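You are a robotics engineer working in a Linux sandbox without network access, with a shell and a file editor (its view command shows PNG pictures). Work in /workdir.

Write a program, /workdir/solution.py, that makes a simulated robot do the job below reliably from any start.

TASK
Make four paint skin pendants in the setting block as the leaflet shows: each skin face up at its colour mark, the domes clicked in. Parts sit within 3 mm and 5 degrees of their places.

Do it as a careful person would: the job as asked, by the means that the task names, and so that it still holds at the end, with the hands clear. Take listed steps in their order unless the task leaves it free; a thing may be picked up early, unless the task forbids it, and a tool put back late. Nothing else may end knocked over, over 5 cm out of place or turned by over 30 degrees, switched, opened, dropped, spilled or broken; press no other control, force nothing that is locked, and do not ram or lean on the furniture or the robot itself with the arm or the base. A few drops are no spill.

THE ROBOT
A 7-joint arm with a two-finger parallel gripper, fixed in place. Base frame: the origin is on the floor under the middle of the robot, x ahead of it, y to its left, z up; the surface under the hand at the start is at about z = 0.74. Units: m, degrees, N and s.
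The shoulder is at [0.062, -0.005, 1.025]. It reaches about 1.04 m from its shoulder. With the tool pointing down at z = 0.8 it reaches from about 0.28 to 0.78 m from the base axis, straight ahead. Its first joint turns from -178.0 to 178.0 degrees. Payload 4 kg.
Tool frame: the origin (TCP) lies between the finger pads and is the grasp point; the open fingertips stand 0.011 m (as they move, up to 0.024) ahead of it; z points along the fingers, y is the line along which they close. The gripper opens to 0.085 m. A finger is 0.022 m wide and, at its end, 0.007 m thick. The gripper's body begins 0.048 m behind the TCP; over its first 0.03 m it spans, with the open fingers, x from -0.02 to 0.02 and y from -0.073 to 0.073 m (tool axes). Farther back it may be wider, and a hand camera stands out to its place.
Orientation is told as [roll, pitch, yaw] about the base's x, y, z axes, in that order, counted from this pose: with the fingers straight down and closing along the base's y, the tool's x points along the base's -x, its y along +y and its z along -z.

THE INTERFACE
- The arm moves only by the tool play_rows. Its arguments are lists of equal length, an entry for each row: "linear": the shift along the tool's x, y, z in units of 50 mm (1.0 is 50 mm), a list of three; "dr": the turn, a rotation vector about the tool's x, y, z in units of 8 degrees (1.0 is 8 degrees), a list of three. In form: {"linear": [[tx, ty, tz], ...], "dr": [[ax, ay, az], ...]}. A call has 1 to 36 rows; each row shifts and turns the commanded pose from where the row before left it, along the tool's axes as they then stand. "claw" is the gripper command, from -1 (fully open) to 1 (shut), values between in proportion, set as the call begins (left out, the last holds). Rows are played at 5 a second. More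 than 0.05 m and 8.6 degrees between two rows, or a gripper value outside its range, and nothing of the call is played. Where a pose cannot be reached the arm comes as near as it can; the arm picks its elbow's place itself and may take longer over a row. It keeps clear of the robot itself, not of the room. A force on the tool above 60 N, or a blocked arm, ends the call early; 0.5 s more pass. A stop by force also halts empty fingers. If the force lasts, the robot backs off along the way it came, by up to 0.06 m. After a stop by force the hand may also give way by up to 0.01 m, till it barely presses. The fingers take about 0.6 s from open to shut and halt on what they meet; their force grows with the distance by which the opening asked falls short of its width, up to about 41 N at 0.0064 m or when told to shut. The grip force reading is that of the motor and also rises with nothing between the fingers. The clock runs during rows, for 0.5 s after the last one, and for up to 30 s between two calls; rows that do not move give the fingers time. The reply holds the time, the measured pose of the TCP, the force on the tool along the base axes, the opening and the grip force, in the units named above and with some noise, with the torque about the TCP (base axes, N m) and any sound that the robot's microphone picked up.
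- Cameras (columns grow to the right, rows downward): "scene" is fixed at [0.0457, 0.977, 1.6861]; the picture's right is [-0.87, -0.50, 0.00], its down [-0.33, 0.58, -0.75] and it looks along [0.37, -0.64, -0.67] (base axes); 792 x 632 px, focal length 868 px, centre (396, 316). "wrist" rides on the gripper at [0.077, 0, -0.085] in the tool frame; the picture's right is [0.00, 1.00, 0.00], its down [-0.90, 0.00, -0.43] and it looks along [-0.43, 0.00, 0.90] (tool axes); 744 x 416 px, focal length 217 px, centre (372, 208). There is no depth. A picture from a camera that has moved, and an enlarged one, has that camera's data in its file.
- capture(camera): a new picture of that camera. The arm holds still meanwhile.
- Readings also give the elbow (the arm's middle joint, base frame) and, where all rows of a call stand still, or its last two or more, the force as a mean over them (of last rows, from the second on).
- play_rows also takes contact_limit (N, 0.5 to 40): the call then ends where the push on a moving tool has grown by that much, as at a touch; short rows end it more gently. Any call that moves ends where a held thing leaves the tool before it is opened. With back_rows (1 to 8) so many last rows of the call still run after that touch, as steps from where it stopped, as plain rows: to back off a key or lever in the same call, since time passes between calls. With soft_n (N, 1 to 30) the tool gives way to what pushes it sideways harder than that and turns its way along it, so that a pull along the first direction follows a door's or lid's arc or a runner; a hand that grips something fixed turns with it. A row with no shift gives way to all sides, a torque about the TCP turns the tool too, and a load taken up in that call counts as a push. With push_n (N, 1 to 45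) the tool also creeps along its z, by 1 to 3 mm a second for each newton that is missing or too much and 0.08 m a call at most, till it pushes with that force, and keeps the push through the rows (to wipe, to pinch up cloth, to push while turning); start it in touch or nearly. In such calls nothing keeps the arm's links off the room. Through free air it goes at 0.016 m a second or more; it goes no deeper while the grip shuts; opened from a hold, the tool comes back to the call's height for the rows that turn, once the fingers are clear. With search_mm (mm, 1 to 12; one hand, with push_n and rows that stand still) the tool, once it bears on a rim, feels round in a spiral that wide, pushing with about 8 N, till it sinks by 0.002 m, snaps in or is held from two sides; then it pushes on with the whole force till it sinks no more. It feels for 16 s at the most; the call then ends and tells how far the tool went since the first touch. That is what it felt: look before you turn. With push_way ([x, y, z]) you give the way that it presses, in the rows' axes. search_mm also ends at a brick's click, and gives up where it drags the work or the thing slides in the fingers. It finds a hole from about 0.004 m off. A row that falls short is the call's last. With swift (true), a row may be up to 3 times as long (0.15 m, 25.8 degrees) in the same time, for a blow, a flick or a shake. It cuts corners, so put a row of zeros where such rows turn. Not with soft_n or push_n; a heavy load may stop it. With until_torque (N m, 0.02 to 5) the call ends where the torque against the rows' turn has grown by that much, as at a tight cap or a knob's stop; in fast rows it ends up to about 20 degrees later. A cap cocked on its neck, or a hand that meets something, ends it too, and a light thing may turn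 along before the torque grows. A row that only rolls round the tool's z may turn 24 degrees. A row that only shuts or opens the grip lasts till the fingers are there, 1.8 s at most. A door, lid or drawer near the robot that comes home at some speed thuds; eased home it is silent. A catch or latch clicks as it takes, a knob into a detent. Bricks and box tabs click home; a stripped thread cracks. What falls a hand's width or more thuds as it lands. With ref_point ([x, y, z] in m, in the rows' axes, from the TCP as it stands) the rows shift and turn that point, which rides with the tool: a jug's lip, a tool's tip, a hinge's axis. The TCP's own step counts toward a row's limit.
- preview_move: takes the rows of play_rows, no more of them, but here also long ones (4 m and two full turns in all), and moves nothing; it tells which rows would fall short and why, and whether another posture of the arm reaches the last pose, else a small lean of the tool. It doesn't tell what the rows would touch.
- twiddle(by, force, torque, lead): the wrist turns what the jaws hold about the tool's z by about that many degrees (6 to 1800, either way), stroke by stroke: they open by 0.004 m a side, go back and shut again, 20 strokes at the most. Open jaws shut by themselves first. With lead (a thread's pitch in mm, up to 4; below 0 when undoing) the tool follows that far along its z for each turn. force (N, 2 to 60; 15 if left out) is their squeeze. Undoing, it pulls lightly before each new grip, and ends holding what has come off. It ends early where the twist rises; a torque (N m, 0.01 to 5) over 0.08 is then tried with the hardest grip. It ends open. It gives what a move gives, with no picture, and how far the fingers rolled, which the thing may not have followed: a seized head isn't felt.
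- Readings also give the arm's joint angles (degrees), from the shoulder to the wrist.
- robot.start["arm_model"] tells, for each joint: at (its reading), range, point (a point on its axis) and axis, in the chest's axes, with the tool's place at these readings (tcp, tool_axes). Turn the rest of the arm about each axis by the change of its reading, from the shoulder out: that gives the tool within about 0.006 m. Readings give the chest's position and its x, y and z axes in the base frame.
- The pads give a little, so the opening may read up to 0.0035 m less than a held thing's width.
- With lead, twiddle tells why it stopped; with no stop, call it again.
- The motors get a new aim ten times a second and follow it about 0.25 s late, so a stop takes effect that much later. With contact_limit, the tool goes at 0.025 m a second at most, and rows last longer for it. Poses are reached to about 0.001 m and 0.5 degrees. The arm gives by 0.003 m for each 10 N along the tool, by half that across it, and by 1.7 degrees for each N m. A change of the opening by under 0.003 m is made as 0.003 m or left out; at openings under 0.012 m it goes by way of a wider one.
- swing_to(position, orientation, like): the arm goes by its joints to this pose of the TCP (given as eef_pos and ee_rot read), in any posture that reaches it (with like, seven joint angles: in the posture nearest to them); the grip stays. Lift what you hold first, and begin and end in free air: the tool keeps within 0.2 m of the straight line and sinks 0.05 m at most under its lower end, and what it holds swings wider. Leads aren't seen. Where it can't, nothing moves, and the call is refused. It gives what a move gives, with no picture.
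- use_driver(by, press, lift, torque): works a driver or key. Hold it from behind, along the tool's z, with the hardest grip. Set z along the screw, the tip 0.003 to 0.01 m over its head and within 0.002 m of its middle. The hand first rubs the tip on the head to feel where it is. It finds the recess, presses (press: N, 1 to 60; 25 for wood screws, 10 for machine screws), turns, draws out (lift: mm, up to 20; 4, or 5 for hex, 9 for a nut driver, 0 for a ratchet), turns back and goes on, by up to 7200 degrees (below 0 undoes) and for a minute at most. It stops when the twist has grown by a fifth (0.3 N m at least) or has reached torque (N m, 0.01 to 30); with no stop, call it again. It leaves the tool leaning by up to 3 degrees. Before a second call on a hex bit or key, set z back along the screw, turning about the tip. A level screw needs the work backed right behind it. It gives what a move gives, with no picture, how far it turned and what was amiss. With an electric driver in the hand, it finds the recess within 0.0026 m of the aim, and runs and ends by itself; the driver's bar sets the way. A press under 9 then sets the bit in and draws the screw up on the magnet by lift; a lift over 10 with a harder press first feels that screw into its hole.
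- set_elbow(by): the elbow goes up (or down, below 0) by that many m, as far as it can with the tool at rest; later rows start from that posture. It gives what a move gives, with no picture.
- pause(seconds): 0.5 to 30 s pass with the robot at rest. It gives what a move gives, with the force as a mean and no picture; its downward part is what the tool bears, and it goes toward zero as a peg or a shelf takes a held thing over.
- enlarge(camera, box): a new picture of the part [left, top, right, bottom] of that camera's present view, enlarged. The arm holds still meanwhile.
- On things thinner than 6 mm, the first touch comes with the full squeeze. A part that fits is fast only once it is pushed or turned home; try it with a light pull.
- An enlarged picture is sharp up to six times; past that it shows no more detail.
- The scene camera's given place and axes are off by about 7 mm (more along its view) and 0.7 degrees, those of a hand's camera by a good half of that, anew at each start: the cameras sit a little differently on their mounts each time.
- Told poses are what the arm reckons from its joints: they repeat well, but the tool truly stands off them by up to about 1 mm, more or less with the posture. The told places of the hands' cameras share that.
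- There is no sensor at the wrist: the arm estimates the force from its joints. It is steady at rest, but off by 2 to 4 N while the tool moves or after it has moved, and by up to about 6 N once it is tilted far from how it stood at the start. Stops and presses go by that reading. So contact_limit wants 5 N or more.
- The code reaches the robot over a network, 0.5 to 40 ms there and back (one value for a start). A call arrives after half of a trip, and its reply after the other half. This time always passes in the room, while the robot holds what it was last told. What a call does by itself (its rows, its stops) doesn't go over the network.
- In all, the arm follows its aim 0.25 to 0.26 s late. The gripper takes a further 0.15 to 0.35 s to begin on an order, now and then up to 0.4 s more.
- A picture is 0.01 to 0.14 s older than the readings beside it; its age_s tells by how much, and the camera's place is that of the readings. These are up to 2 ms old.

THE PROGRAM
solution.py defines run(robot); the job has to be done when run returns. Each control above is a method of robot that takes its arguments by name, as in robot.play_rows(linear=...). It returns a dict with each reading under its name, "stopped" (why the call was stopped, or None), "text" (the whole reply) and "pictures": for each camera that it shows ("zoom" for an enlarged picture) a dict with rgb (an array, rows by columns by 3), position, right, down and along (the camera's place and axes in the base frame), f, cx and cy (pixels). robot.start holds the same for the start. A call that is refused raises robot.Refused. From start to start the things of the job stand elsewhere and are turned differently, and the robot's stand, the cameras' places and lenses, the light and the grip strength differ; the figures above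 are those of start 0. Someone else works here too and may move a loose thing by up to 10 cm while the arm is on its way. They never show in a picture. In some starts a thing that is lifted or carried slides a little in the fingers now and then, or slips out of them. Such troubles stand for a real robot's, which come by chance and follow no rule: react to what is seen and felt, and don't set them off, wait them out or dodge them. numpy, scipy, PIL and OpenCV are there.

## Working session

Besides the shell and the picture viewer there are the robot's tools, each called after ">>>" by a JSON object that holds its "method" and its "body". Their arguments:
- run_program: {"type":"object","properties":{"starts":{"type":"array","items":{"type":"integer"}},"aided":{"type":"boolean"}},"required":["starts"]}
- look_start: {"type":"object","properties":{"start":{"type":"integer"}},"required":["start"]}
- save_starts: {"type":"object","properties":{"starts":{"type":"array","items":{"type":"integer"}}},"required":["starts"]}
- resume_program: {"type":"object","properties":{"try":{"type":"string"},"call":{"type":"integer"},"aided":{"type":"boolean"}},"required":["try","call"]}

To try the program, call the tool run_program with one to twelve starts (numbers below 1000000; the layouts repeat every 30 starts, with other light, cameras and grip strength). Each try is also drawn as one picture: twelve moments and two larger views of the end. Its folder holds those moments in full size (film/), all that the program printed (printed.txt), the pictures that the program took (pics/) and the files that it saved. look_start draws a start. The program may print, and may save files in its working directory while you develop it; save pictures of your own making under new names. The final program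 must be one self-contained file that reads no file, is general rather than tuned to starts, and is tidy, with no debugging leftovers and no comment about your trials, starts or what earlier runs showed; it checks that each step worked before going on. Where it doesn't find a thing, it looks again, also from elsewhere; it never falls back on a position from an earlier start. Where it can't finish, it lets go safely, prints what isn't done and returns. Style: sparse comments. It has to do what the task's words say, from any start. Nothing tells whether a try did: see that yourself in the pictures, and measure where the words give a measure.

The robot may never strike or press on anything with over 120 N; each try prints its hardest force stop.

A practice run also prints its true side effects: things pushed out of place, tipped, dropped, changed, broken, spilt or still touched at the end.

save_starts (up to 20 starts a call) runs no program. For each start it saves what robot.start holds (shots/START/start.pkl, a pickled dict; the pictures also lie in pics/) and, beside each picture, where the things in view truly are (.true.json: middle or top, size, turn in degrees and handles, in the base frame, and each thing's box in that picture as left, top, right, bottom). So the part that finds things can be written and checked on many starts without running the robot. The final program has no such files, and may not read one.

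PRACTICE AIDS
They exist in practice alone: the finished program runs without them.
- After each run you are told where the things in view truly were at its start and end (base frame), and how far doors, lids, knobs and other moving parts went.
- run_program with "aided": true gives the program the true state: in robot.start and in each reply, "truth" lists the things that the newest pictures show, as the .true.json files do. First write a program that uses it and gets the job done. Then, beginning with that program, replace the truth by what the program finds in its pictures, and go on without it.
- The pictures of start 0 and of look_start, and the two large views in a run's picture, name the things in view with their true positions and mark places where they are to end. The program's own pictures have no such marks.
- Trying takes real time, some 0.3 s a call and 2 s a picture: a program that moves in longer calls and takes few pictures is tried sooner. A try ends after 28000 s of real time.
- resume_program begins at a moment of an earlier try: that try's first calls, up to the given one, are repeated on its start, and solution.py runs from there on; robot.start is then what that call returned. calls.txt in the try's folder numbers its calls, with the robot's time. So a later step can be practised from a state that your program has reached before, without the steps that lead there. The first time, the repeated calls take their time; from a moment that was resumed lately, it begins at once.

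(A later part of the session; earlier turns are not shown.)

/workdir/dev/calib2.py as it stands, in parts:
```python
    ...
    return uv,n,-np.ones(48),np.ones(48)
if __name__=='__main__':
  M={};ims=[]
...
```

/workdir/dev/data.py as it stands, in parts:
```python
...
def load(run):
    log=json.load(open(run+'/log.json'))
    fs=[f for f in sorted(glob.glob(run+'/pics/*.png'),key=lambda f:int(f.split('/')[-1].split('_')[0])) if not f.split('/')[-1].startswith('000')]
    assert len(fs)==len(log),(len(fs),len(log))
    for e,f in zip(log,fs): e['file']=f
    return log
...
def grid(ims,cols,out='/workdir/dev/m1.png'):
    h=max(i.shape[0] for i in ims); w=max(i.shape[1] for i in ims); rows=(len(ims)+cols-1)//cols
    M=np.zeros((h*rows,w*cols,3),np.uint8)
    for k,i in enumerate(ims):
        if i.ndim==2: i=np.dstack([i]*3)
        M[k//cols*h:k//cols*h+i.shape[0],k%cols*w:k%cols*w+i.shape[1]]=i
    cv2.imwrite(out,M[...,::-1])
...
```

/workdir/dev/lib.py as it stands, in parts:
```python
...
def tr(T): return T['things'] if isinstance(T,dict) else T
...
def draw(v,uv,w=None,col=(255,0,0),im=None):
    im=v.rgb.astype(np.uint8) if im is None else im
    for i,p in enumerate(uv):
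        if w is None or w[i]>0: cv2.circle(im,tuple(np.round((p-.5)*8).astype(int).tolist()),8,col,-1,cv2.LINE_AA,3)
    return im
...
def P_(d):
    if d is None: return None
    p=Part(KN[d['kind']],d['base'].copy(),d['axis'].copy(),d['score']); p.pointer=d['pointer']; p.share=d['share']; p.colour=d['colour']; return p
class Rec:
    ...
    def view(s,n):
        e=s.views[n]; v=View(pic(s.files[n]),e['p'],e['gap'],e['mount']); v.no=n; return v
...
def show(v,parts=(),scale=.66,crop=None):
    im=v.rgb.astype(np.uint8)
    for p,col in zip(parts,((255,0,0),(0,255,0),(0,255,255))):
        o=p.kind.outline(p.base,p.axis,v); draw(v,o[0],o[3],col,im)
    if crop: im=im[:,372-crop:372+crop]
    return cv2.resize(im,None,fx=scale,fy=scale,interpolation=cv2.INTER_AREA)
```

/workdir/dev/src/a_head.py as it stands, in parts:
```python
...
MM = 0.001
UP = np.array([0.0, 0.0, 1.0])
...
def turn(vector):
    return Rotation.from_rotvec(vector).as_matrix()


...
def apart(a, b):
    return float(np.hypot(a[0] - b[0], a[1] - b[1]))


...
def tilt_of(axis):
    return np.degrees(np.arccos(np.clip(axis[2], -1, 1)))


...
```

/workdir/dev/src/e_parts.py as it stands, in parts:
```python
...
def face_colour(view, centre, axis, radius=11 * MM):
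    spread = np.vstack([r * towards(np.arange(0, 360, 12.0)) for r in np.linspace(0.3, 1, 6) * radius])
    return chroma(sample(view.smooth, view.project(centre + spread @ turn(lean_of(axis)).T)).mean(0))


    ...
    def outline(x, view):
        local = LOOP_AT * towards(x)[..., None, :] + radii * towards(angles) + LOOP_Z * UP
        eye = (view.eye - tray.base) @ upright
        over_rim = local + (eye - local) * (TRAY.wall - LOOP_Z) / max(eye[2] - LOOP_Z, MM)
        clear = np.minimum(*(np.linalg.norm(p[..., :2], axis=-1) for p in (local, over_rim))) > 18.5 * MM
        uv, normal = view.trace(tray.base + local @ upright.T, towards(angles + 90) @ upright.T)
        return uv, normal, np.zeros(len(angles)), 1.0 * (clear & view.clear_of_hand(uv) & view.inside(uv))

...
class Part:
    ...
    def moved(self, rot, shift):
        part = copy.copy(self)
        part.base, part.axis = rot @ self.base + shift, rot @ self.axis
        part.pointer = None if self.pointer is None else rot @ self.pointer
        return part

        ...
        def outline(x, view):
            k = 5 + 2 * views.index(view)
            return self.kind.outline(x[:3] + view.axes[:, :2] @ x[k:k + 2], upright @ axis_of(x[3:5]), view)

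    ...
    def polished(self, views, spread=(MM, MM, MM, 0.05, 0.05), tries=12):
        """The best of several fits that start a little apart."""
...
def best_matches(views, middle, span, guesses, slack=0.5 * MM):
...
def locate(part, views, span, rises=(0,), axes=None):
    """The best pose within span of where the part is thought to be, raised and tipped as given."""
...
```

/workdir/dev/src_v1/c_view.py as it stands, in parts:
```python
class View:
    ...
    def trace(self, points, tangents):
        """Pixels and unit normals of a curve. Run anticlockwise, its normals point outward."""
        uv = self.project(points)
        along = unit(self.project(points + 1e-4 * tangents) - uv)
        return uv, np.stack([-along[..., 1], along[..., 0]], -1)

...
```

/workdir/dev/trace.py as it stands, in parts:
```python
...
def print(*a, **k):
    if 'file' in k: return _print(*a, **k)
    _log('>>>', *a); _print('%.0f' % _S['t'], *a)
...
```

```bash
cd /workdir/dev; sed -n '1,3p' ../runs/020_start72/calls.txt | cut -c1-300; awk 'NR>=664 && NR<=703' ../runs/020_start72/calls.txt | cut -c1-260; cat > t2.py <<'E'
from lib import *
ims=[]
for run,ns in (('020_start71',(404,428)),('020_start72',(524,548))):
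    R=Rec(run)
    for e in R.rec:
        if e['who']=='check_held' and e['views'][0] in ns and len(e['rises'])==1:
            v=R.view(e['views'][0]); p=P_(e['result']); c=face_colour(v,p.base,p.axis); print(run,v.no,np.angle(c,deg=True),abs(c)); ims.append(show(v,[],.8,260))
grid(ims,2)
E
python t2.py
```

```text
1 1.3 s play_rows
2 6.4 s play_rows
3 7.4 s pause
664 771.0 s play_rows
665 772.1 s play_rows
666 773.1 s pause
667 776.8 s play_rows
668 777.5 s play_rows
669 778.2 s play_rows
670 779.0 s play_rows
671 779.7 s play_rows
672 780.4 s play_rows
673 781.1 s play_rows
674 781.9 s play_rows
675 783.4 s play_rows
676 784.1 s play_rows
677 785.3 s play_rows
678 788.4 s play_rows
679 789.4 s pause
680 789.4 s enlarge
681 790.2 s play_rows
682 792.3 s play_rows
683 793.6 s play_rows
684 795.2 s play_rows
685 796.2 s pause
686 796.2 s enlarge
687 799.8 s play_rows
688 800.9 s pause
689 800.9 s enlarge
690 801.0 s enlarge
691 801.0 s enlarge
692 802.7 s play_rows
693 807.5 s play_rows
694 808.5 s pause
695 809.7 s play_rows
696 811.0 s play_rows
697 812.3 s play_rows
698 813.5 s play_rows
699 814.5 s pause
700 818.0 s play_rows
701 819.1 s play_rows
702 819.8 s play_rows
703 821.4 s play_rows
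020_start71 404 -38.74675930887732 0.09958617820566254
020_start71 428 -37.999416817234504 0.10537314923498943
020_start72 524 137.0617366695053 0.09518839486102025
020_start72 548 134.37213597598944 0.16814129209558312
```

View /workdir/dev/m1.png

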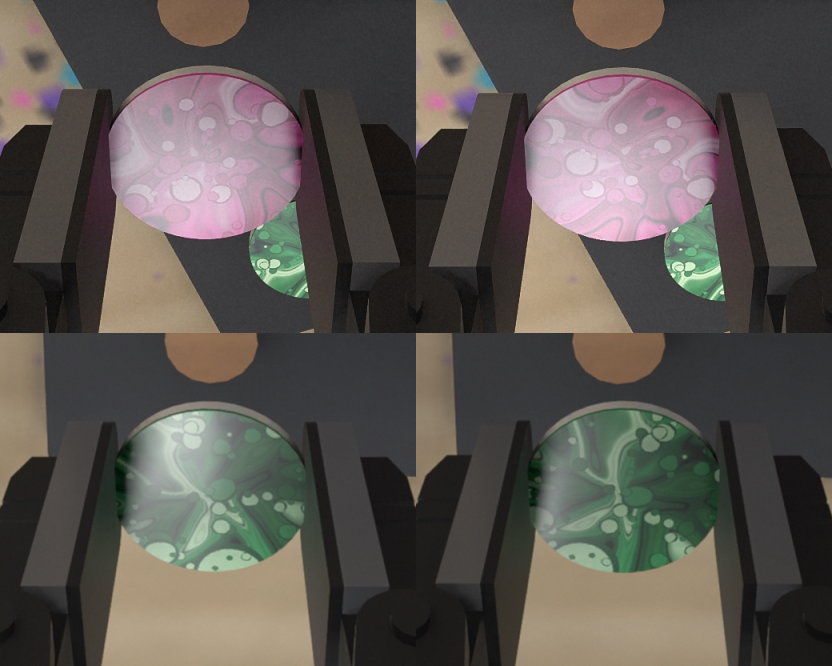

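```bash
cd /workdir/dev; grep -n "snap" ../runs/020_start72/trace.txt | cut -c1-150; cat > t3.py <<'E'
from lib import *
D=pickle.load(open('/workdir/runs/020_start72/rec.pkl','rb'))
for r in D['path']:
    if 662<=r[0]<=667 or 695<=r[0]<=702: print(int(r[0]),r[1:4]*1e3)
for r in D['err']:
    if 660<=r[0]<=702: print(r)
R=Rec('020_start72')
for n in (691,706,715):
    print(n,[(t['name'],t['centre'],t.get('tilt')) for t in tr(R.views[n]['truth']) if apart(t['centre'],(.641,.171))<.02])
grid([show(R.view(n),[],.8,260) for n in sorted(R.views) if 706<n<=715],3)
E
python t3.py
```

```text
244: 781.9 #674    !  ['heard: snap'] [677.2 216.7 805.8] [-7.3, -2.9, 20.1] 0.0
484:1314.4 #1116    ! stopped in row 7:  ['heard: snap'] [643.7 170.8 809.4] [1.0, 0.4, 1.6] 0.0297
562:1493.2 #1259    !  ['heard: snap'] [607.  125.6 805.8] [-2.9, -1.7, 16.3] 0.0
579:1535.4 #1290    !  ['heard: snap'] [571.   79.4 805.7] [-4.0, -1.3, 17.4] 0.0
662 [676.29 218.09 806.  ]
662 [676.21 218.08 813.5 ]
662 [676.21 218.08 819.25]
662 [676.21 218.08 825.  ]
664 [676.86 216.82 825.  ]
664 [676.86 216.82 825.  ]
664 [676.86 216.82 816.46]
666 [676.72 216.73 815.55]
666 [676.72 216.73 814.61]
666 [676.72 216.73 813.68]
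666 [676.72 216.73 812.75]
666 [676.72 216.73 811.81]
666 [676.72 216.73 810.88]
666 [676.72 216.73 809.95]
666 [676.72 216.73 809.01]
666 [676.72 216.73 808.08]
666 [676.72 216.73 807.15]
666 [676.72 216.73 806.21]
666 [676.72 216.73 805.28]
666 [676.72 216.73 804.35]
666 [676.72 216.73 803.41]
666 [676.72 216.73 802.48]
667 [676.72 216.73 805.4 ]
695 [641.56 171.27 805.4 ]
695 [641.58 171.28 812.9 ]
695 [641.58 171.28 818.95]
695 [641.58 171.28 825.  ]
697 [641.52 170.92 825.  ]
697 [641.52 170.92 825.  ]
697 [641.52 170.92 816.32]
699 [641.63 170.95 815.38]
699 [641.63 170.95 814.44]
699 [641.63 170.95 813.51]
699 [641.63 170.95 812.58]
699 [641.63 170.95 811.64]
699 [641.63 170.95 810.71]
699 [641.63 170.95 809.78]
699 [641.63 170.95 808.84]
699 [641.63 170.95 807.91]
699 [641.63 170.95 806.98]
699 [641.63 170.95 806.04]
699 [641.63 170.95 805.11]
699 [641.63 170.95 804.18]
699 [641.63 170.95 803.24]
699 [641.63 170.95 802.31]
700 [641.6  170.94 806.31]
700 [641.56 170.93 810.32]
700 [641.52 170.92 814.32]
701 [641.52 170.92 825.  ]
[661.     0.72  -0.     0.     0.07   0.18   0.07]
[666.    -0.36  -0.22   0.04   0.08   0.     0.06]
[679.    -0.28   0.77   0.02  -0.17   0.15  -0.1 ]
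[685.     0.26  -0.04   0.4   -0.13   0.12  -0.08]
[688.     0.07  -0.2    0.    -0.02   0.12   0.17]
[694.     0.28   0.23   0.     0.09  -0.25   0.15]
[699.     0.28   0.08  -0.02   0.15  -0.26   0.12]
691 [('pendant tray', [0.645, 0.168, 0.769], 0), ('blue paint skin disc', [0.642, 0.171, 0.768], 0)]
706 [('pendant tray', [0.645, 0.168, 0.769], 0), ('blue paint skin disc', [0.642, 0.171, 0.768], 0), ('clear dome', [0.642, 0.171, 0.777], 0)]
715 [('pendant tray', [0.645, 0.168, 0.769], 0), ('blue paint skin disc', [0.642, 0.171, 0.768], 0), ('clear dome', [0.642, 0.171, 0.777], 0)]
```

View /workdir/dev/m1.png

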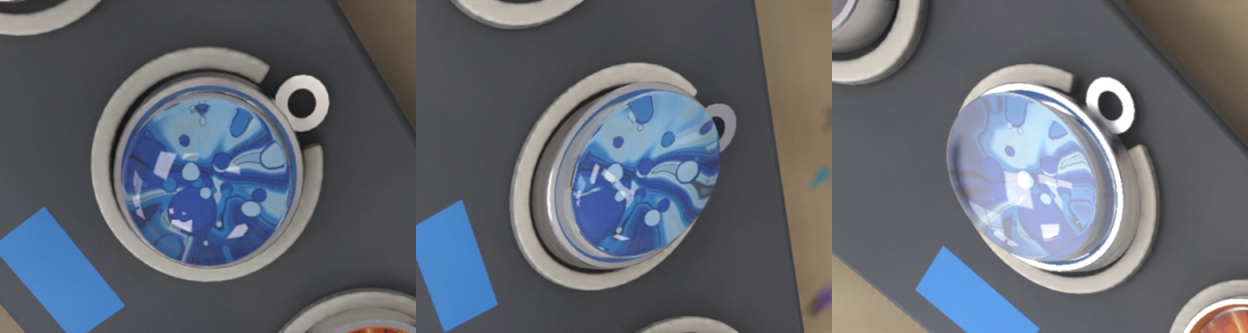

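```bash
cd /workdir/dev; for r in 67 76; do echo == $r; grep -B24 -A6 "sits askew" ../runs/020_start$r/trace.txt | cut -c1-150; done; echo == 73;  grep -B24 -A12 "did not click" ../runs/020_start73/trace.txt | cut -c1-150; echo == 76; grep -B26 -A3 "does not go" ../runs/020_start76/trace.txt | cut -c1-150
```

```text
== 67
 669.9 #559 let_go at [608.3 172.6 770.9] spin -32 lean 0.1
 672.2 #561 take_step =========== 0 [3, 2, 2, 2]
 679.1 #565    ! stopped in row 15:  [607.  172.2 807.7] [0.5, 1.4, 1.9] 0.0
 683.6 #571    !  ['heard: snap'] [606.6 172.  806.2] [-6.5, -0.3, 20.5] 0.0
 685.7 #573 take_step =========== 0 [4, 2, 2, 2]
 685.7 #573 plan_grip dome lean 0 slant 0 spin -3 h 3.4
 691.1 #577   grip dome [ 540.3 -245.1  748.7] tilt 0.0 sc 0.79 sh 0.99  d [0.3 0.2 0. ] dt 0.0
 698.4 #583   check_held dome [ 540.2 -244.7  798. ] tilt 0.3 sc 0.64 sh 0.87  d [-0.1  0.1 -0.1] dt 0.3
 698.4 #583   check_held dome [ 534.6 -242.3  794.1] tilt 43.4 sc 0.69 sh 0.72  d [-5.8  2.5 -4. ] dt 43.4
 698.4 #583 check_held base [-0.3 -0.1 27.4] axis [-0.4 -0.1] gap 30.4 
 704.1 #586 see_block True nest 1 [593.2 116.1 764.4] yaw -104.2
 704.1 #587   bring tray [593.9 115.9 764.3] tilt 0.1 sc 0.80 sh 0.92  d [ 0.7 -0.3 -0.1] dt 0.1
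 704.1 #588   check_held dome [553.1 126.7 797.2] tilt 0.7 sc 0.59 sh 0.68  d [-0.9  0.9 -0.1] dt 0.6
 704.1 #588   check_held dome [551.4 126.5 794.9] tilt 1.1 sc 0.66 sh 0.85  d [-2.6  0.7 -2.4] dt 1.1
 704.1 #588 check_held base [-3.  -0.1 29.8] axis [0.3 0.7] gap 30.4 
 704.1 #588 bring seat [593.9 115.9 770.3]
 710.8 #590    ! stopped in row 21:  [597.  115.3 800.3] [-1.0, 1.0, 0.4] 0.0304
 711.8 #591 let_go at [594.3 115.8 770.5] spin -27 lean 0.7
 714.1 #593 take_step =========== 1 [4, 3, 2, 2]
 720.6 #597    ! stopped in row 13:  [592.9 115.7 809.4] [1.3, 0.9, 0.9] 0.0
 726.2 #603 see_block True nest 1 [593.1 115.9 764.3] yaw -104.2
 732.8 #612   review tray [594.2 115.8 764. ] tilt 0.2 sc 0.65 sh 0.82  d [ 1.1 -0.2 -0.3] dt 0.2
 732.8 #612 review loop -0.2
 732.8 #612 askew dome [596.6 115.3 771.5] tilt 5.8 sc 0.70 sh 0.89 
 732.8 #612 >>> Pendant 2, click: the dome sits askew.
 732.8 #612 take_step =========== 1 [4, 2, 2, 2]
 732.8 #612 plan_grip dome lean 6 slant 0 spin -28 h 3.5
 737.4 #616   grip dome [596.6 115.4 771.5] tilt 6.1 sc 0.80 sh 0.87  d [-0.   0.2 -0. ] dt 0.2
 748.1 #622   check_held dome [595.7 115.7 797.4] tilt 6.2 sc 0.54 sh 0.81  d [0.1 0.2 0.1] dt 0.2
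 748.1 #622   check_held dome [596.  115.1 797.6] tilt 18.3 sc 0.69 sh 0.84  d [ 0.4 -0.4  0.3] dt 12.2
 748.1 #622 check_held base [-4.9  0.3 26.9] axis [-12.5  -0.5] gap 30.4 
== 76
 637.4 #555 let_go at [505.9 321.2 772.7] spin 10 lean 1.4
 639.8 #557 take_step =========== 0 [3, 2, 2, 2]
 647.1 #561    ! stopped in row 15:  [505.8 320.4 808.4] [0.0, -1.0, 0.6] 0.0
 651.4 #567    !  ['heard: snap'] [505.8 320.3 806.6] [-3.7, -5.1, 18.0] 0.0
 653.4 #569 take_step =========== 0 [4, 2, 2, 2]
 653.4 #569 plan_grip dome lean 0 slant 0 spin 3 h 3.4
 658.9 #573   grip dome [533.2 -90.5 748.8] tilt 0.3 sc 0.72 sh 0.85  d [-0.6 -0.3  0.1] dt 0.3
 665.5 #579   check_held dome [531.6 -90.6 798.1] tilt 0.2 sc 0.63 sh 0.70  d [-0.6 -0.1  0. ] dt 0.1
 665.5 #579   check_held dome [533.7 -90.7 800.7] tilt 7.1 sc 0.68 sh 0.79  d [ 1.5 -0.2  2.6] dt 7.1
 665.5 #579 check_held base [-0.5  0.2 26.7] axis [-0.1  0.4] gap 30.4 
 669.9 #582 see_block True nest 1 [547.7 280.2 765.2] yaw -43.5
 669.9 #583   bring tray [548.5 280.9 765.1] tilt 0.1 sc 0.77 sh 0.92  d [ 0.8  0.7 -0. ] dt 0.1
 669.9 #584   check_held dome [519.5 251.3 798.9] tilt 0.2 sc 0.64 sh 0.64  d [-0.2 -0.1  0.1] dt 0.1
 669.9 #584   check_held dome [518.4 250.3 797.3] tilt 1.9 sc 0.67 sh 0.82  d [-1.4 -1.1 -1.5] dt 1.8
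 669.9 #584 check_held base [-2.2 -0.1 28.3] axis [-1.9  0.3] gap 30.4 
 669.9 #584 bring seat [548.5 280.9 771.1]
 676.5 #586    ! stopped in row 22:  [551.  282.8 799.8] [-2.7, -0.5, 1.0] 0.0304
 677.5 #587 let_go at [548.9 280.5 771.6] spin 16 lean 1.7
 680.0 #589 take_step =========== 1 [4, 3, 2, 2]
 686.3 #593    ! stopped in row 13:  [547.4 279.1 810.7] [-1.5, 0.5, 0.6] 0.0
 691.6 #599 see_block True nest 1 [548.  280.3 765.2] yaw -43.5
 697.9 #608   review tray [548.8 281.2 765.2] tilt 0.3 sc 0.64 sh 0.81  d [0.8 0.9 0. ] dt 0.3
 697.9 #608 review loop -0.1
 697.9 #608 askew dome [550.4 283.  773. ] tilt 5.6 sc 0.67 sh 0.86 
 697.9 #608 >>> Pendant 2, click: the dome sits askew.
 697.9 #608 take_step =========== 1 [4, 2, 2, 2]
 697.9 #608 plan_grip dome lean 6 slant 0 spin -0 h 3.4
 703.0 #612   grip dome [550.4 283.  773. ] tilt 5.9 sc 0.68 sh 0.84  d [-0.  -0.  -0.1] dt 0.3
 709.7 #618   check_held dome [550.1 282.1 797.5] tilt 5.9 sc 0.46 sh 0.82  d [ 0.1 -0.1 -0. ] dt 0.0
 709.7 #618   check_held dome [549.8 282.  796.3] tilt 12.7 sc 0.57 sh 0.70  d [-0.2 -0.2 -1.3] dt 7.9
 709.7 #618 check_held base [-0.   0.2 28. ] axis [0.  0.1] gap 30.4 
== 73
 590.1 #514   check_held dome [ 583.3 -114.8  796.1] tilt 41.8 sc 0.68 sh 0.40  d [-4.7  2.5 -1.5] dt 41.9
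 590.1 #514 check_held base [-0.  -0.2 26.8] axis [-0.4  0.1] gap 30.0 
 595.0 #517 see_block True nest 0 [601.6 226.3 764. ] yaw -175.7
 595.0 #518   bring tray [601.9 225.9 764. ] tilt 0.0 sc 0.84 sh 0.92  d [ 0.3 -0.4  0. ] dt 0.0
 595.0 #519   check_held dome [603.6 185.9 798.4] tilt 0.1 sc 0.55 sh 0.90  d [0.  0.1 0. ] dt 0.0
 595.0 #519   check_held dome [603.1 187.1 798.1] tilt 8.0 sc 0.61 sh 0.74  d [-0.4  1.2 -0.2] dt 8.1
 595.0 #519 check_held base [ 0.  -0.1 26.8] axis [-0.4  0.2] gap 30.0 
 595.0 #519 bring seat [601.9 225.9 770. ]
 601.1 #521    ! stopped in row 20:  [602.  226.2 800. ] [-1.3, 0.4, 0.3] 0.03
 604.9 #524    ! stopped in row 8:   [602.3 226.3 799.9] [-2.5, 1.6, -0.1] 0.03
 608.0 #528 see_block True nest 0 [601.5 226.5 764.2] yaw -175.8
 608.0 #529   bring tray [601.9 226.3 764. ] tilt 0.2 sc 0.84 sh 0.92  d [ 0.4 -0.2 -0.2] dt 0.2
 608.0 #530   check_held dome [604.6 188.5 798.5] tilt 0.1 sc 0.44 sh 0.67  d [-0.1  1.9  0.1] dt 0.2
 608.0 #530   check_held dome [604.  186.4 792.2] tilt 9.3 sc 0.63 sh 0.74  d [-0.6 -0.3 -6.2] dt 9.3
 608.0 #530 check_held base [-0.2 -0.8 33. ] axis [-9.5  1.4] gap 30.0 
 608.0 #530 bring seat [601.9 226.3 770. ]
 615.1 #532    ! stopped in row 24:  [601.8 232.1 802. ] [-2.7, 1.8, 1.6] 0.03
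 616.1 #533 let_go at [602.2 226.4 769.5] spin 71 lean 9.8
 618.3 #535 take_step =========== 0 [3, 2, 2, 2]
 625.1 #539    ! stopped in row 15:  [602.  227.9 808.9] [-0.5, -0.1, 1.2] 0.0
 631.9 #545 see_block True nest 0 [601.9 226.3 764. ] yaw -175.8
 638.1 #554   review tray [602.4 227.  763.9] tilt 0.2 sc 0.65 sh 0.76  d [ 0.5  0.6 -0.2] dt 0.2
 638.1 #554 review loop -0.1
 638.1 #554 askew None
 638.1 #554 >>> Pendant 1, click: the dome did not click.
 638.1 #554 take_step =========== 0 [3, 2, 2, 2]
 647.3 #558    ! stopped in row 15:  [602.  226.5 807.5] [-1.1, 1.7, -0.3] 0.0
 652.2 #565    !  ['heard: snap'] [602.  226.5 806.1] [-8.3, -1.8, 20.8] 0.0
 654.5 #567 take_step =========== 0 [4, 2, 2, 2]
 654.5 #567 plan_grip dome lean 0 slant 0 spin 1 h 3.4
 659.9 #571   grip dome [ 515.2 -133.3  748.7] tilt 0.1 sc 0.79 sh 0.94  d [0.2 0.2 0. ] dt 0.1
 666.6 #577   check_held dome [ 515.  -133.   797.7] tilt 0.2 sc 0.65 sh 0.84  d [-0.1  0.2  0. ] dt 0.2
 666.6 #577   check_held dome [ 507.6 -131.9  791.8] tilt 43.8 sc 0.69 sh 0.69  d [-7.5  1.3 -5.9] dt 44.0
 666.6 #577 check_held base [-0.4 -0.1 27. ] axis [-0.1 -0.3] gap 30.0 
 671.5 #580 see_block True nest 1 [543.6 222.  764.2] yaw -175.8
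 671.5 #581   bring tray [544.4 221.6 764.2] tilt 0.0 sc 0.78 sh 0.94  d [ 0.8 -0.3 -0. ] dt 0.0
 671.5 #582   check_held dome [547.  182.4 797.9] tilt 0.1 sc 0.52 sh 0.91  d [ 0.  0. -0.] dt 0.1
== 76
 195.5 #172 let_go at [505.3 321.  765. ] spin 42 lean 0.3
 202.4 #178 see_block True nest 0 [505.6 320.4 765.4] yaw -43.4
 208.7 #187   review tray [505.4 321.2 765.2] tilt 0.2 sc 0.78 sh 0.96  d [-0.2  0.8 -0.2] dt 0.2
 208.7 #187 review loop -0.0
 208.7 #187 take_step =========== 0 [1, 0, 0, 0]
 216.6 #196 identify [654.8 432.1] -> tray [654.4 431.9 750.5] tilt 0.2 sc 0.76 sh 0.93 ptr 3.1
 216.6 #196 plan_grip tray lean 8 slant 8 spin 1 h 4.2
 221.9 #200   grip tray [653.6 430.6 748.4] tilt 0.1 sc 0.78 sh 0.67 ptr 3.1 d [-0.8 -1.3 -0.3] dt 0.1
 228.2 #206   check_held tray [653.2 430.1 798.1] tilt 0.1 sc 0.77 sh 0.70 ptr 3.1 d [ 0.  -0.1 -0. ] dt 0.1
 228.2 #206   check_held tray [654.2 430.9 800. ] tilt 0.1 sc 0.80 sh 0.99 ptr 3.1 d [1.  0.8 1.9] dt 0.1
 228.2 #206 check_held base [ 0.9  0.  25.4] axis [ 8.  -0.1] gap 35.7 ptr 34.8
 232.2 #209 see_block True nest 1 [547.5 280.2 765.2] yaw -43.5
 232.2 #210   check_held tray [541.4 241.5 800.6] tilt 0.3 sc 0.70 sh 0.96 ptr 46.2 d [ 0.1 -0.   0. ] dt 0.0
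 232.2 #210   check_held tray [541.5 241.5 800.7] tilt 0.3 sc 0.72 sh 0.96 ptr 46.2 d [0.1 0.  0.1] dt 0.2
 232.2 #210 check_held base [ 0.9  0.1 25.4] axis [ 8.  -0.1] gap 35.7 ptr 34.8
 232.2 #210 bring seat [547.5 280.2 765.2]
 238.0 #212    ! stopped in row 20:  [546.2 276.  792.3] [-1.5, -0.7, 3.3] 0.0357
 242.3 #215    ! stopped in row 10:  [547.6 275.6 792.1] [-1.7, 0.1, 2.7] 0.0357
 245.6 #219 see_block True nest 1 [547.6 280.6 765.2] yaw -43.5
 245.6 #220   check_held tray [541.1 241.9 800. ] tilt 0.3 sc 0.69 sh 0.98 ptr 46.3 d [-0.  0.  0.] dt 0.0
 245.6 #220   check_held tray [541.1 241.9 800. ] tilt 0.3 sc 0.72 sh 0.98 ptr 46.3 d [-0.  0. -0.] dt 0.0
 245.6 #220 check_held base [ 0.9  0.1 25.4] axis [ 7.9 -0.1] gap 35.7 ptr 34.8
 245.6 #220 bring seat [547.6 280.6 765.2]
 251.7 #222    ! stopped in row 21:  [546.5 276.9 792.1] [0.3, 0.7, 1.3] 0.0357
 255.9 #225    ! stopped in row 10:  [547.4 275.6 792.1] [1.8, 1.2, 1.0] 0.0357
 260.2 #228    ! stopped in row 10:  [547.4 276.2 792.3] [1.6, 2.1, 1.1] 0.0357
 261.2 #229 >>> Pendant 2, tray: the tray does not go in.
 261.2 #229 free_place [616.8 330.1 740. ]
 267.5 #231    ! stopped in row 17:  [613.7 327.9 766.3] [-0.7, -0.5, 1.3] 0.0357
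 267.5 #231 let_go at [616.8 331.  741.3] spin 16 lean 7.9
```

```bash
cd /workdir/dev; grep -h "calibrate" ../runs/019*/trace.txt ../runs/020*/trace.txt | cut -c1-120; grep "identify" ../runs/020_start76/trace.txt | cut -c1-130; cat > t3.py <<'E'
from lib import *
R=Rec('020_start76')
for n in (196,):
    for t in tr(R.views[n]['truth']): print(t)
for run in sorted(glob.glob('/workdir/runs/019*')+glob.glob('/workdir/runs/020*')):
    R=Rec(run); zs=[]
    for e in R.rec:
        if e['who']=='identify' and e['result'] and tilt_of(e['result']['axis'])<2.5:
            pass
    L=[l for l in open(run+'/trace.txt') if 'identify' in l and '->' in l and 'None' not in l]
    import re
    out=[]
    for l in L:
        m=re.search(r'-> (\w+) \[(.*?)\] tilt ([\d.]+)',l); z=float(m[2].split()[2])
        if float(m[3])<2.5 and m[1]!='skin' and 745<z<753: out.append(m[1][0]+'%.1f'%z)
    print(run[-2:],out)
E
python t3.py
```

```text
  18.6 #17 calibrate [-3.3  0.7 -2.6] [ 0.  -0.1  0.3] [611.2 188.3 764.2 -98.4] hues [ -28.9 -146.7   19.5  129.9]
  19.1 #17 calibrate [-2.  -0.3  2.7] [ 0.1 -0.2  0.1] [634.6 198.6 763.8 108.5] hues [ -44.5 -146.2   21.   147.1]
  24.6 #23 calibrate [-0.1  2.6  3. ] [-0.3 -0.   0.1] [551.8 175.4 764.9   7.7] hues [ -37.7 -148.    22.5  136.2]
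  17.7 #17 calibrate [-1.7 -2.2  1.7] [-0.  -0.2 -0.1] [571.  149.5 763.9 -38.2] hues [ -34.6 -147.2   20.9  134.4]
  17.6 #17 calibrate [1.2 0.3 1. ] [-0.2  0.1  0.4] [507.3 217.6 764.3  13.7] hues [ -40.4 -149.5   21.8  140.3]
  28.4 #23 calibrate [-3.3  0.3  4.7] [ 0.  -0.1  0.1] [563.  217.8 764.6 -35.8] hues [ -40.4 -147.    21.1  140.1]
  28.6 #26 calibrate [-2.8 -0.7  9.4] [-0.2  0.1 -0.2] [ 579.    89.3  764.4 -104.2] hues [ -41.9 -149.7   25.   134.8]
  19.9 #20 calibrate [-4.  -2.3  9.6] [-0.1 -0.  -0.1] [594.2 199.  764.8 -64.3] hues [ -43.3 -147.2   22.4  142. ]
  40.4 #32 calibrate [ 1.1 -1.1  8.9] [-0.1 -0.1 -0.4] [510.6 219.6 764.4  24.8] hues [ -33.2 -148.2   21.3  132.8]
  18.5 #17 calibrate [-2.  -0.6 -5.4] [-0.1  0.  -0.1] [607.2 145.2 764.2 173. ] hues [ -41.5 -146.8   22.5  142.4]
  23.2 #23 calibrate [-1.8  0.1  5.7] [-0.3 -0.2  0. ] [ 414.5 -426.6  763.9  -39.5] hues [ -36.1 -148.3   25.6  132.3]
  18.1 #17 calibrate [ 5.1  2.3 -6.4] [-0.  -0.3 -0. ] [ 618.1  152.5  764.3 -127.6] hues [ -36.7 -147.6   22.2  138. ]
  16.9 #17 calibrate [ 3.2 -0.  -0.5] [-0.1  0.   0. ] [ 514.4  226.8  764.5 -175.8] hues [ -31.2 -152.8   24.7  131.3]
  19.4 #17 calibrate [-4.6 -0.8  6.7] [-0.  -0.3  0. ] [655.8 194.4 764.2  65.6] hues [ -38.5 -147.9   21.5  138.8]
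  30.1 #26 calibrate [-7.5  4.   7. ] [-0.1  0.   0.1] [510.8 200.3 764.3 -79.9] hues [ -42.3 -146.1   22.2  140.6]
  18.1 #17 calibrate [-0.1  2.3 -4.3] [-0.1  0.2  0.1] [563.8 255.1 765.8 -43.5] hues [ -41.2 -146.1   21.5  140.1]
  90.2 #83 identify [555.8  48.1] -> skin [557.1  46.8 759. ] tilt 0.6 sc 0.49 sh 0.99 hue 139 0.37
  98.0 #92 identify [537.8 -89.4] -> dome [533.7 -90.3 749.5] tilt 0.3 sc 0.69 sh 0.90 
 106.1 #101 identify [ 569.8 -139.4] -> dome [ 570.1 -139.   750.1] tilt 0.1 sc 0.78 sh 0.99 
 116.0 #110 identify [580.3 -56.9] -> dome [580.3 -56.9 749.9] tilt 0.1 sc 0.78 sh 0.98 
 126.2 #119 identify [560.8 -13.9] -> skin [561.4 -15.1 759. ] tilt 0.6 sc 0.51 sh 0.98 hue -144 0.51
 135.9 #128 identify [627.3  -9.4] -> skin [626.2 -10.6 759.1] tilt 0.6 sc 0.52 sh 0.99 hue 23 0.62
 144.1 #137 identify [622.8  53.6] -> skin [621.8  51.5 759.3] tilt 0.4 sc 0.51 sh 0.97 hue -36 0.45
 152.8 #146 identify [ 671.8 -161.8] -> dome [ 672.2 -162.6  749.3] tilt 35.4 sc 0.56 sh 0.91 
 164.5 #155 identify [586.3 432.6] -> tray [586.6 431.7 750.5] tilt 0.1 sc 0.77 sh 0.94 ptr -137.3
 216.6 #196 identify [654.8 432.1] -> tray [654.4 431.9 750.5] tilt 0.2 sc 0.76 sh 0.93 ptr 3.1
 278.6 #243 identify [616.8 330.1] -> tray [616.8 331.3 741.3] tilt 0.4 sc 0.80 sh 0.98 ptr 12.2
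 325.6 #284 identify [692.1 504.4] -> tray [690.5 503.6 747.3] tilt 19.0 sc 0.75 sh 0.89 ptr 136.8
 356.5 #308 identify [616.8 346.1] -> tray [616.3 346.4 741.3] tilt 0.1 sc 0.80 sh 0.97 ptr 178.2
 406.9 #349 identify [652.6 579.4] -> tray [652.6 578.7 750.7] tilt 0.2 sc 0.77 sh 0.96 ptr 27.7
 437.3 #373 identify [488.8 490.1] -> tray [488.8 489.8 741.3] tilt 0.4 sc 0.79 sh 0.97 ptr 29.3
 811.0 #696 identify [ 648.8 -133.9] -> dome [ 650.2 -133.4  750.1] tilt 0.2 sc 0.79 sh 0.97 
{'name': 'setting block', 'centre': [0.562, 0.254, 0.753], 'size': [0.25, 0.09, 0.027], 'yaw': -44.0, 'tilt': 0, 'foot_top_z': [0.74, 0.767]}
{'name': 'pendant tray', 'centre': [0.688, 0.506, 0.751], 'size': [0.036, 0.044, 0.01], 'yaw': 50.0, 'tilt': 19, 'foot_top_z': [0.737, 0.765]}
{'name': 'pink paint skin disc', 'centre': [0.621, 0.051, 0.76], 'size': [0.029, 0.029, 0.002], 'yaw': -86.0, 'tilt': 0, 'foot_top_z': [0.759, 0.761]}
{'name': 'pendant tray', 'centre': [0.508, 0.324, 0.769], 'size': [0.036, 0.044, 0.01], 'yaw': -43.0, 'tilt': 0, 'foot_top_z': [0.764, 0.773]}
{'name': 'blue paint skin disc', 'centre': [0.56, -0.015, 0.76], 'size': [0.029, 0.029, 0.002], 'yaw': -86.0, 'tilt': 0, 'foot_top_z': [0.759, 0.761]}
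{'name': 'pendant tray', 'centre': [0.658, 0.431, 0.754], 'size': [0.036, 0.044, 0.01], 'yaw': -87.0, 'tilt': 0, 'foot_top_z': [0.749, 0.758]}
{'name': 'orange paint skin disc', 'centre': [0.625, -0.011, 0.76], 'size': [0.029, 0.029, 0.002], 'yaw': -86.0, 'tilt': 0, 'foot_top_z': [0.759, 0.761]}
{'name': 'pendant tray', 'centre': [0.656, 0.58, 0.754], 'size': [0.036, 0.044, 0.01], 'yaw': -62.0, 'tilt': 0, 'foot_top_z': [0.749, 0.758]}
{'name': 'green paint skin disc', 'centre': [0.556, 0.046, 0.76], 'size': [0.029, 0.029, 0.002], 'yaw': -86.0, 'tilt': 0, 'foot_top_z': [0.759, 0.761]}
{'name': 'clear dome', 'centre': [0.533, -0.091, 0.755], 'size': [0.03, 0.03, 0.013], 'yaw': 62.0, 'tilt': 0, 'foot_top_z': [0.749, 0.762]}
{'name': 'clear dome', 'centre': [0.569, -0.139, 0.755], 'size': [0.03, 0.03, 0.013], 'yaw': -86.0, 'tilt': 0, 'foot_top_z': [0.749, 0.762]}
{'name': 'clear dome', 'centre': [0.579, -0.057, 0.755], 'size': [0.03, 0.03, 0.013], 'yaw': -177.0, 'tilt': 0, 'foot_top_z': [0.749, 0.762]}
{'name': 'clear dome', 'centre': [0.671, -0.166, 0.753], 'size': [0.03, 0.03, 0.013], 'yaw': 152.0, 'tilt': 35, 'foot_top_z': [0.736, 0.771]}
{'name': 'pendant tray board', 'centre': [0.607, 0.497, 0.744], 'size': [0.19, 0.145, 0.009], 'yaw': -90.0, 'tilt': 0, 'foot_top_z': [0.74, 0.749]}
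{'name': 'pendant leaflet', 'centre': [0.863, 0.193, 0.873], 'size': [0.42, 0.193, 0.265], 'yaw': -82.0, 'tilt': 0, 'foot_top_z': [0.74, 1.005]}
{'name': 'paint skin board', 'centre': [0.597, -0.041, 0.749], 'size': [0.25, 0.145, 0.019], 'yaw': -86.0, 'tilt': 0, 'foot_top_z': [0.74, 0.759]}
61 ['d748.6', 'd747.9', 'd748.3', 'd748.3', 't748.4', 't748.5', 't748.5', 't748.6', 'd748.4']
62 ['d748.5', 'd748.5', 'd748.4', 't748.6', 't748.4', 't748.5', 't748.7', 't748.4', 't748.5', 'd748.3']
63 ['d748.4', 'd748.7', 'd748.8', 't749.7', 't749.4', 't749.5', 't749.6', 'd748.8']
64 ['d748.6', 'd748.3', 'd748.7', 't748.2', 't748.6', 't748.2', 't748.5']
65 ['d748.4', 'd748.6', 'd748.3', 't748.7', 't748.6', 't748.5', 'd748.6']
66 ['d749.0', 'd748.8', 't749.3', 't749.1', 't749.0', 't749.0', 'd749.2', 'd749.1']
67 ['d748.8', 'd749.1', 'd749.1', 't749.1', 't748.9', 't749.0', 'd748.6']
68 ['d749.0', 'd748.6', 't749.2', 't749.3', 't749.4', 'd749.0', 'd749.0', 'd749.4']
69 ['d748.4', 'd748.8', 'd748.9', 'd748.7', 't749.0', 't748.9', 't748.7', 't748.7']
70 ['d749.1', 'd748.5', 't748.6', 't748.8', 't748.6', 't748.6', 't748.6', 't748.8']
71 ['d748.4', 'd748.2', 'd748.3', 'd748.4', 't748.6', 't748.5', 'd748.5']
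72 ['d748.5', 'd748.5', 't748.5', 't748.6', 't748.5', 't748.2', 't748.5', 'd748.5', 'd748.7', 'd748.7', 'd748.6', 'd748.7', 'd748.4', 'd748.5', 'd748.6', 'd748.6', 'd748.3', 'd748.4']
73 ['d748.4', 'd748.4', 'd748.9', 't748.8', 't749.0', 't748.9', 't749.0', 't749.0', 't749.2', 'd748.9']
74 ['d748.4', 'd748.6', 'd748.7', 't748.6', 't748.7', 't748.9', 't748.7', 't748.7', 't748.6', 'd748.6']
75 ['d748.7', 'd749.0', 'd749.1', 't749.1', 't748.9', 't748.9', 't749.0', 't749.1']
76 ['d749.5', 'd750.1', 'd749.9', 't750.5', 't750.5', 't750.7', 'd750.1']
```

```bash
cd /workdir/dev; cat > t2.py <<'E'
from lib import *
ims=[]
for run,ns in (('020_start67',(583,588)),('020_start76',(579,584)),('020_start68',(529,534)),('020_start73',(519,530))):
    R=Rec(run)
    ch=[e for e in R.rec if e['who']=='check_held' and e['views'][0] in ns]
    for a,b in zip(ch[::2],ch[1::2]):
        v=R.view(a['views'][0]); v.rgb=np.clip(v.rgb*1.5,0,255)
        im=v.rgb.astype(np.uint8); p=P_(a['part']); o=p.kind.outline(p.base,p.axis,v,30); draw(v,o[0],o[3],(255,0,0),im)
        ims.append(cv2.resize(im[50:366,372-170:372+170],None,fx=1.15,fy=1.15,interpolation=cv2.INTER_CUBIC))
grid(ims,4)
E
python t2.py
```

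```text
(no output)
```

View /workdir/dev/m1.png

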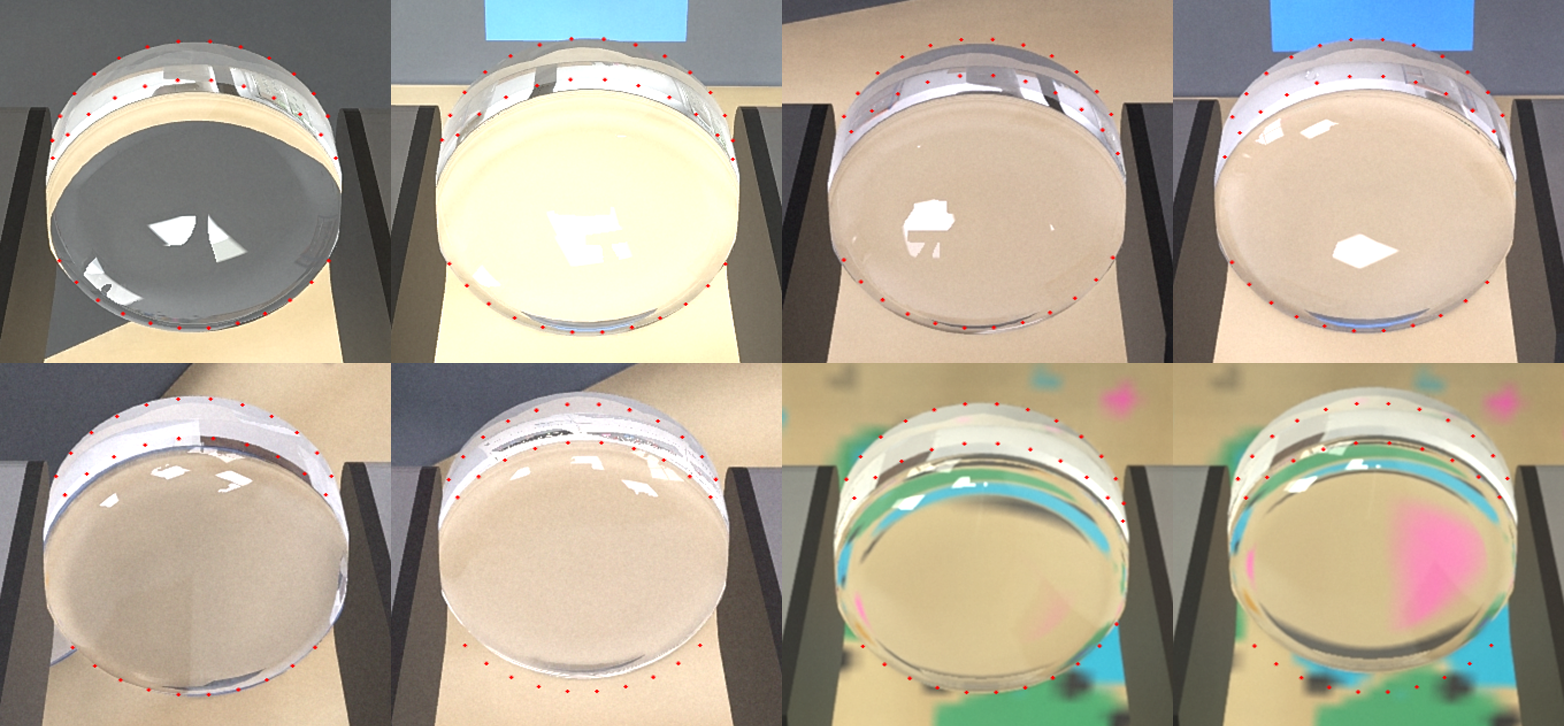

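```bash
cd /workdir/dev; nproc; cat > t4.py <<'E'
from lib import *
from multiprocessing import Pool
cv2.setNumThreads(1)
def loc2(part, views, span, rises, axes, spread):
    guess = part.kind, part.base[2] + np.repeat(rises, len(axes)), np.tile(axes, (len(rises), 1))
    seen = best_matches(views, part.base + part.kind.wall * UP, span, [guess], 0.3 * MM)[0].polished(views, spread)
    seen.pointer, seen.colour = part.pointer, part.colour
    return seen
def go(run):
    R=Rec(run); out=[]; held=None; k=0
    for e in R.rec:
        if e['who'] in('grip','pick'): held=None
        if e['who']=='check_held' and len(e['rises'])==1:
            v=R.view(e['views'][0]); first=held is None
            if first: held=P_(e['part']).moved(v.tool_rot.T,-v.tool_rot.T@v.tool_pos); h0=held
            part=held.moved(v.tool_rot,v.tool_pos)
            a=loc2(part,[v],0,np.arange(-4,1.1,.5)*MM,part.axis[None],[.1*MM,.1*MM,.5*MM,.003,.003])
            swings = turn(np.radians(np.arange(-42, 43, 3))[:, None] * v.tool_rot[:, 1])
            b=locate(part,[v],8*MM,np.arange(-4,2)*MM,swings@part.axis)
            d=lambda p:(p.base-h0.moved(v.tool_rot,v.tool_pos).base)@v.tool_rot*1e3
            out.append((run[-2:],v.no,part.kind.name,first,tilt_of(part.axis),d(a),a.score,a.share,d(b),np.degrees(np.arccos(min(1,b.axis@part.axis))),b.score,b.share))
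            held=a.moved(v.tool_rot.T,-v.tool_rot.T@v.tool_pos)
    return out
if __name__=='__main__':
    runs=sorted(glob.glob('/workdir/runs/019*')+glob.glob('/workdir/runs/020*'))
    O=sum(Pool(4).map(go,runs),[]); pickle.dump(O,open('t4.pkl','wb'))
E
time python t4.py; cat > t5.py <<'E'
import pickle,numpy as np
np.set_printoptions(precision=1,suppress=True)
O=pickle.load(open('t4.pkl','rb'))
for k in('tray','skin','dome'):
    o=[x for x in O if x[2]==k]; D=np.array([x[5] for x in o]); print(k,len(o),'d med',np.median(D,0),'p95',np.percentile(np.abs(D),95,axis=0),'score',np.percentile([x[6] for x in o],[0,5,50]).round(2).tolist(),'share',np.percentile([x[7] for x in o],[0,5,50]).round(2).tolist())
    for x in o:
        r=x[10]*x[11]/(x[6]*x[7])
        if abs(x[5][2])>1.2 or r>1.45 or x[7]<.6: print('  ',x[0],x[1],'first' if x[3] else '     ','tilt %2.0f'%x[4],x[5],'%.2f %.2f'%x[6:8],'|',x[8],'%.0f %.2f %.2f'%x[9:],'ratio %.2f'%r)
E
python t5.py
```

```text
2
tray 174 d med [ 0.1 -0.  -0.1] p95 [0.5 0.2 2. ] score [0.42, 0.51, 0.71] share [0.57, 0.67, 0.96]
   61 168 first tilt 22 [ 0.2 -0.1 -0.8] 0.71 0.62 | [ 0.9 -0.5 -1.8] 9 0.73 0.94 ratio 1.58
   62 701       tilt  0 [0.5 0.2 2.1] 0.51 0.66 | [ 0.6 -0.9 -1.2] 9 0.64 0.70 ratio 1.33
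   62 704       tilt  0 [0.6 0.2 1.9] 0.50 0.68 | [-0.3 -0.  -1. ] 9 0.64 0.72 ratio 1.34
   62 707       tilt  0 [0.6 0.2 1.9] 0.51 0.65 | [-6.3  0.8  0.9] 45 0.65 0.52 ratio 1.02
   62 742       tilt 14 [ 0.2 -0.2 -1.4] 0.47 0.57 | [ 1.8  0.  -2.7] 4 0.68 0.76 ratio 1.94
   62 745       tilt 13 [ 0.5 -0.1 -1.8] 0.46 0.58 | [ 0.3  0.4 -0.9] 8 0.68 0.60 ratio 1.51
   62 773 first tilt  5 [ 0.4  0.1 -1.3] 0.54 0.80 | [ 0.5 -0.3 -2.9] 4 0.65 0.85 ratio 1.27
   62 776       tilt  4 [ 0.4  0.1 -1.4] 0.53 0.82 | [ 0.3  0.1 -1.2] 0 0.61 0.82 ratio 1.15
   62 780       tilt  3 [ 0.7  0.1 -2.5] 0.51 0.70 | [-2.9 -0.  -0.2] 9 0.58 0.65 ratio 1.06
   62 790       tilt  3 [ 1.   0.3 -2.9] 0.50 0.72 | [-8.2 -0.5  1.3] 53 0.58 0.58 ratio 0.95
   62 800       tilt  3 [ 1.3  0.2 -3.4] 0.52 0.70 | [-10.1   0.1   3.4] 54 0.59 0.61 ratio 0.98
   64 733 first tilt  4 [-0.3 -0.5  3.4] 0.42 0.75 | [ 0.3 -0.2 -0.6] 10 0.57 0.84 ratio 1.55
   64 736       tilt  4 [-0.5 -0.7  5.8] 0.44 0.69 | [ 0.8 -0.2  1.4] 4 0.58 0.87 ratio 1.67
   64 740       tilt  4 [-0.5 -0.7  5.9] 0.44 0.66 | [-3.9  0.   5.3] 14 0.60 0.74 ratio 1.52
   68 335 first tilt  0 [ 0.1 -0.   2.1] 0.72 0.70 | [ 1.4  0.  -0.4] 0 0.74 0.95 ratio 1.39
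   76 210       tilt  0 [ 1.1  0.1 -1.3] 0.70 0.95 | [ 1.   0.1 -1.1] 1 0.71 0.90 ratio 0.96
   76 220       tilt  0 [ 1.2  0.1 -1.4] 0.70 0.98 | [-2.9 -0.1 -5.4] 54 0.71 0.87 ratio 0.90
   76 359 first tilt  0 [ 0.6  0.  -2. ] 0.67 0.93 | [-2.1 -0.  -1.7] 19 0.74 0.86 ratio 1.01
skin 174 d med [ 0.  -0.   0.1] p95 [0.3 0.2 0.9] score [0.5, 0.55, 0.62] share [0.76, 0.82, 0.88]
   63 517       tilt  0 [ 0.2  0.  -1.8] 0.50 0.97 | [-0.3  0.  -1.2] 1 0.65 1.00 ratio 1.34
   63 520       tilt  0 [ 0.1  0.1 -1.8] 0.66 0.97 | [ 0.1  0.1 -1.8] 0 0.66 0.98 ratio 1.02
   65 418       tilt  0 [-0.6 -0.1  1.2] 0.66 0.81 | [-1.   0.1  1.6] 2 0.69 1.00 ratio 1.29
dome 190 d med [ 0.  -0.  -0.2] p95 [0.5 0.2 1.3] score [0.44, 0.51, 0.61] share [0.59, 0.72, 0.88]
   62 554       tilt  0 [-0.1 -0.2  1.2] 0.67 0.83 | [0.1 0.3 1. ] 3 0.71 0.82 ratio 1.05
   63 585 first tilt  0 [-0.2 -0.  -1.9] 0.52 0.81 | [-5.5 -0.2  3.6] 30 0.69 0.77 ratio 1.25
   63 590       tilt  0 [-0.1  0.  -1.9] 0.61 0.71 | [ 1.4  0.6 -2.7] 8 0.67 0.82 ratio 1.26
   63 651       tilt 29 [-0.3  0.  -0.8] 0.48 0.70 | [-3.2 -0.   3.1] 5 0.68 0.76 ratio 1.56
   63 654       tilt 29 [-0.3 -0.  -0.8] 0.49 0.67 | [-6.6 -1.   5.1] 12 0.67 0.73 ratio 1.51
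   63 686       tilt  0 [ 0.6 -0.1  1.3] 0.62 0.89 | [1.4 0.2 1.4] 6 0.68 0.88 ratio 1.08
   66 526       tilt  1 [-0.5 -0.2 -1.2] 0.63 0.82 | [-0.5 -0.5 -0.1] 5 0.68 0.85 ratio 1.11
   68 534       tilt  0 [0.3 0.  2.2] 0.58 0.93 | [0.7 0.1 1.6] 0 0.61 0.93 ratio 1.04
   68 545       tilt  0 [0.4 0.1 2. ] 0.55 0.87 | [-2.4  0.2  4.8] 0 0.59 0.78 ratio 0.95
   72 852       tilt  0 [ 0.  -0.  -1.2] 0.54 0.91 | [-2.5  0.3  3.1] 1 0.62 0.75 ratio 0.94
   72 1271 first tilt  0 [ 0.   0.  -0.8] 0.60 0.59 | [-0.8 -0.1  1.2] 2 0.71 0.89 ratio 1.76
   73 530       tilt  0 [-0.2 -0.2  3. ] 0.54 0.88 | [-1.3 -0.3  5.9] 3 0.64 0.83 ratio 1.11
   76 547 first tilt  0 [ 0.2  0.1 -1.4] 0.68 0.84 | [ 0.5  0.2 -1.8] 2 0.70 0.89 ratio 1.11
   76 552       tilt  1 [ 0.2  0.  -1.5] 0.63 0.86 | [-0.4  0.   0.3] 2 0.68 0.82 ratio 1.02
   76 650 first tilt  0 [ 0.2 -0.  -1.3] 0.67 0.87 | [ 0.4  0.4 -0.8] 5 0.69 0.86 ratio 1.01
   76 655       tilt  0 [ 0.3 -0.  -1.4] 0.62 0.93 | [ 0.5  0.  -1.8] 0 0.62 0.91 ratio 0.99
   76 711       tilt  0 [ 0.3 -0.2 -1.5] 0.62 0.76 | [ 0.2  0.2 -0.5] 3 0.65 0.91 ratio 1.24
real	0m56.326s
user	1m47.528s
sys	0m2.760s
```

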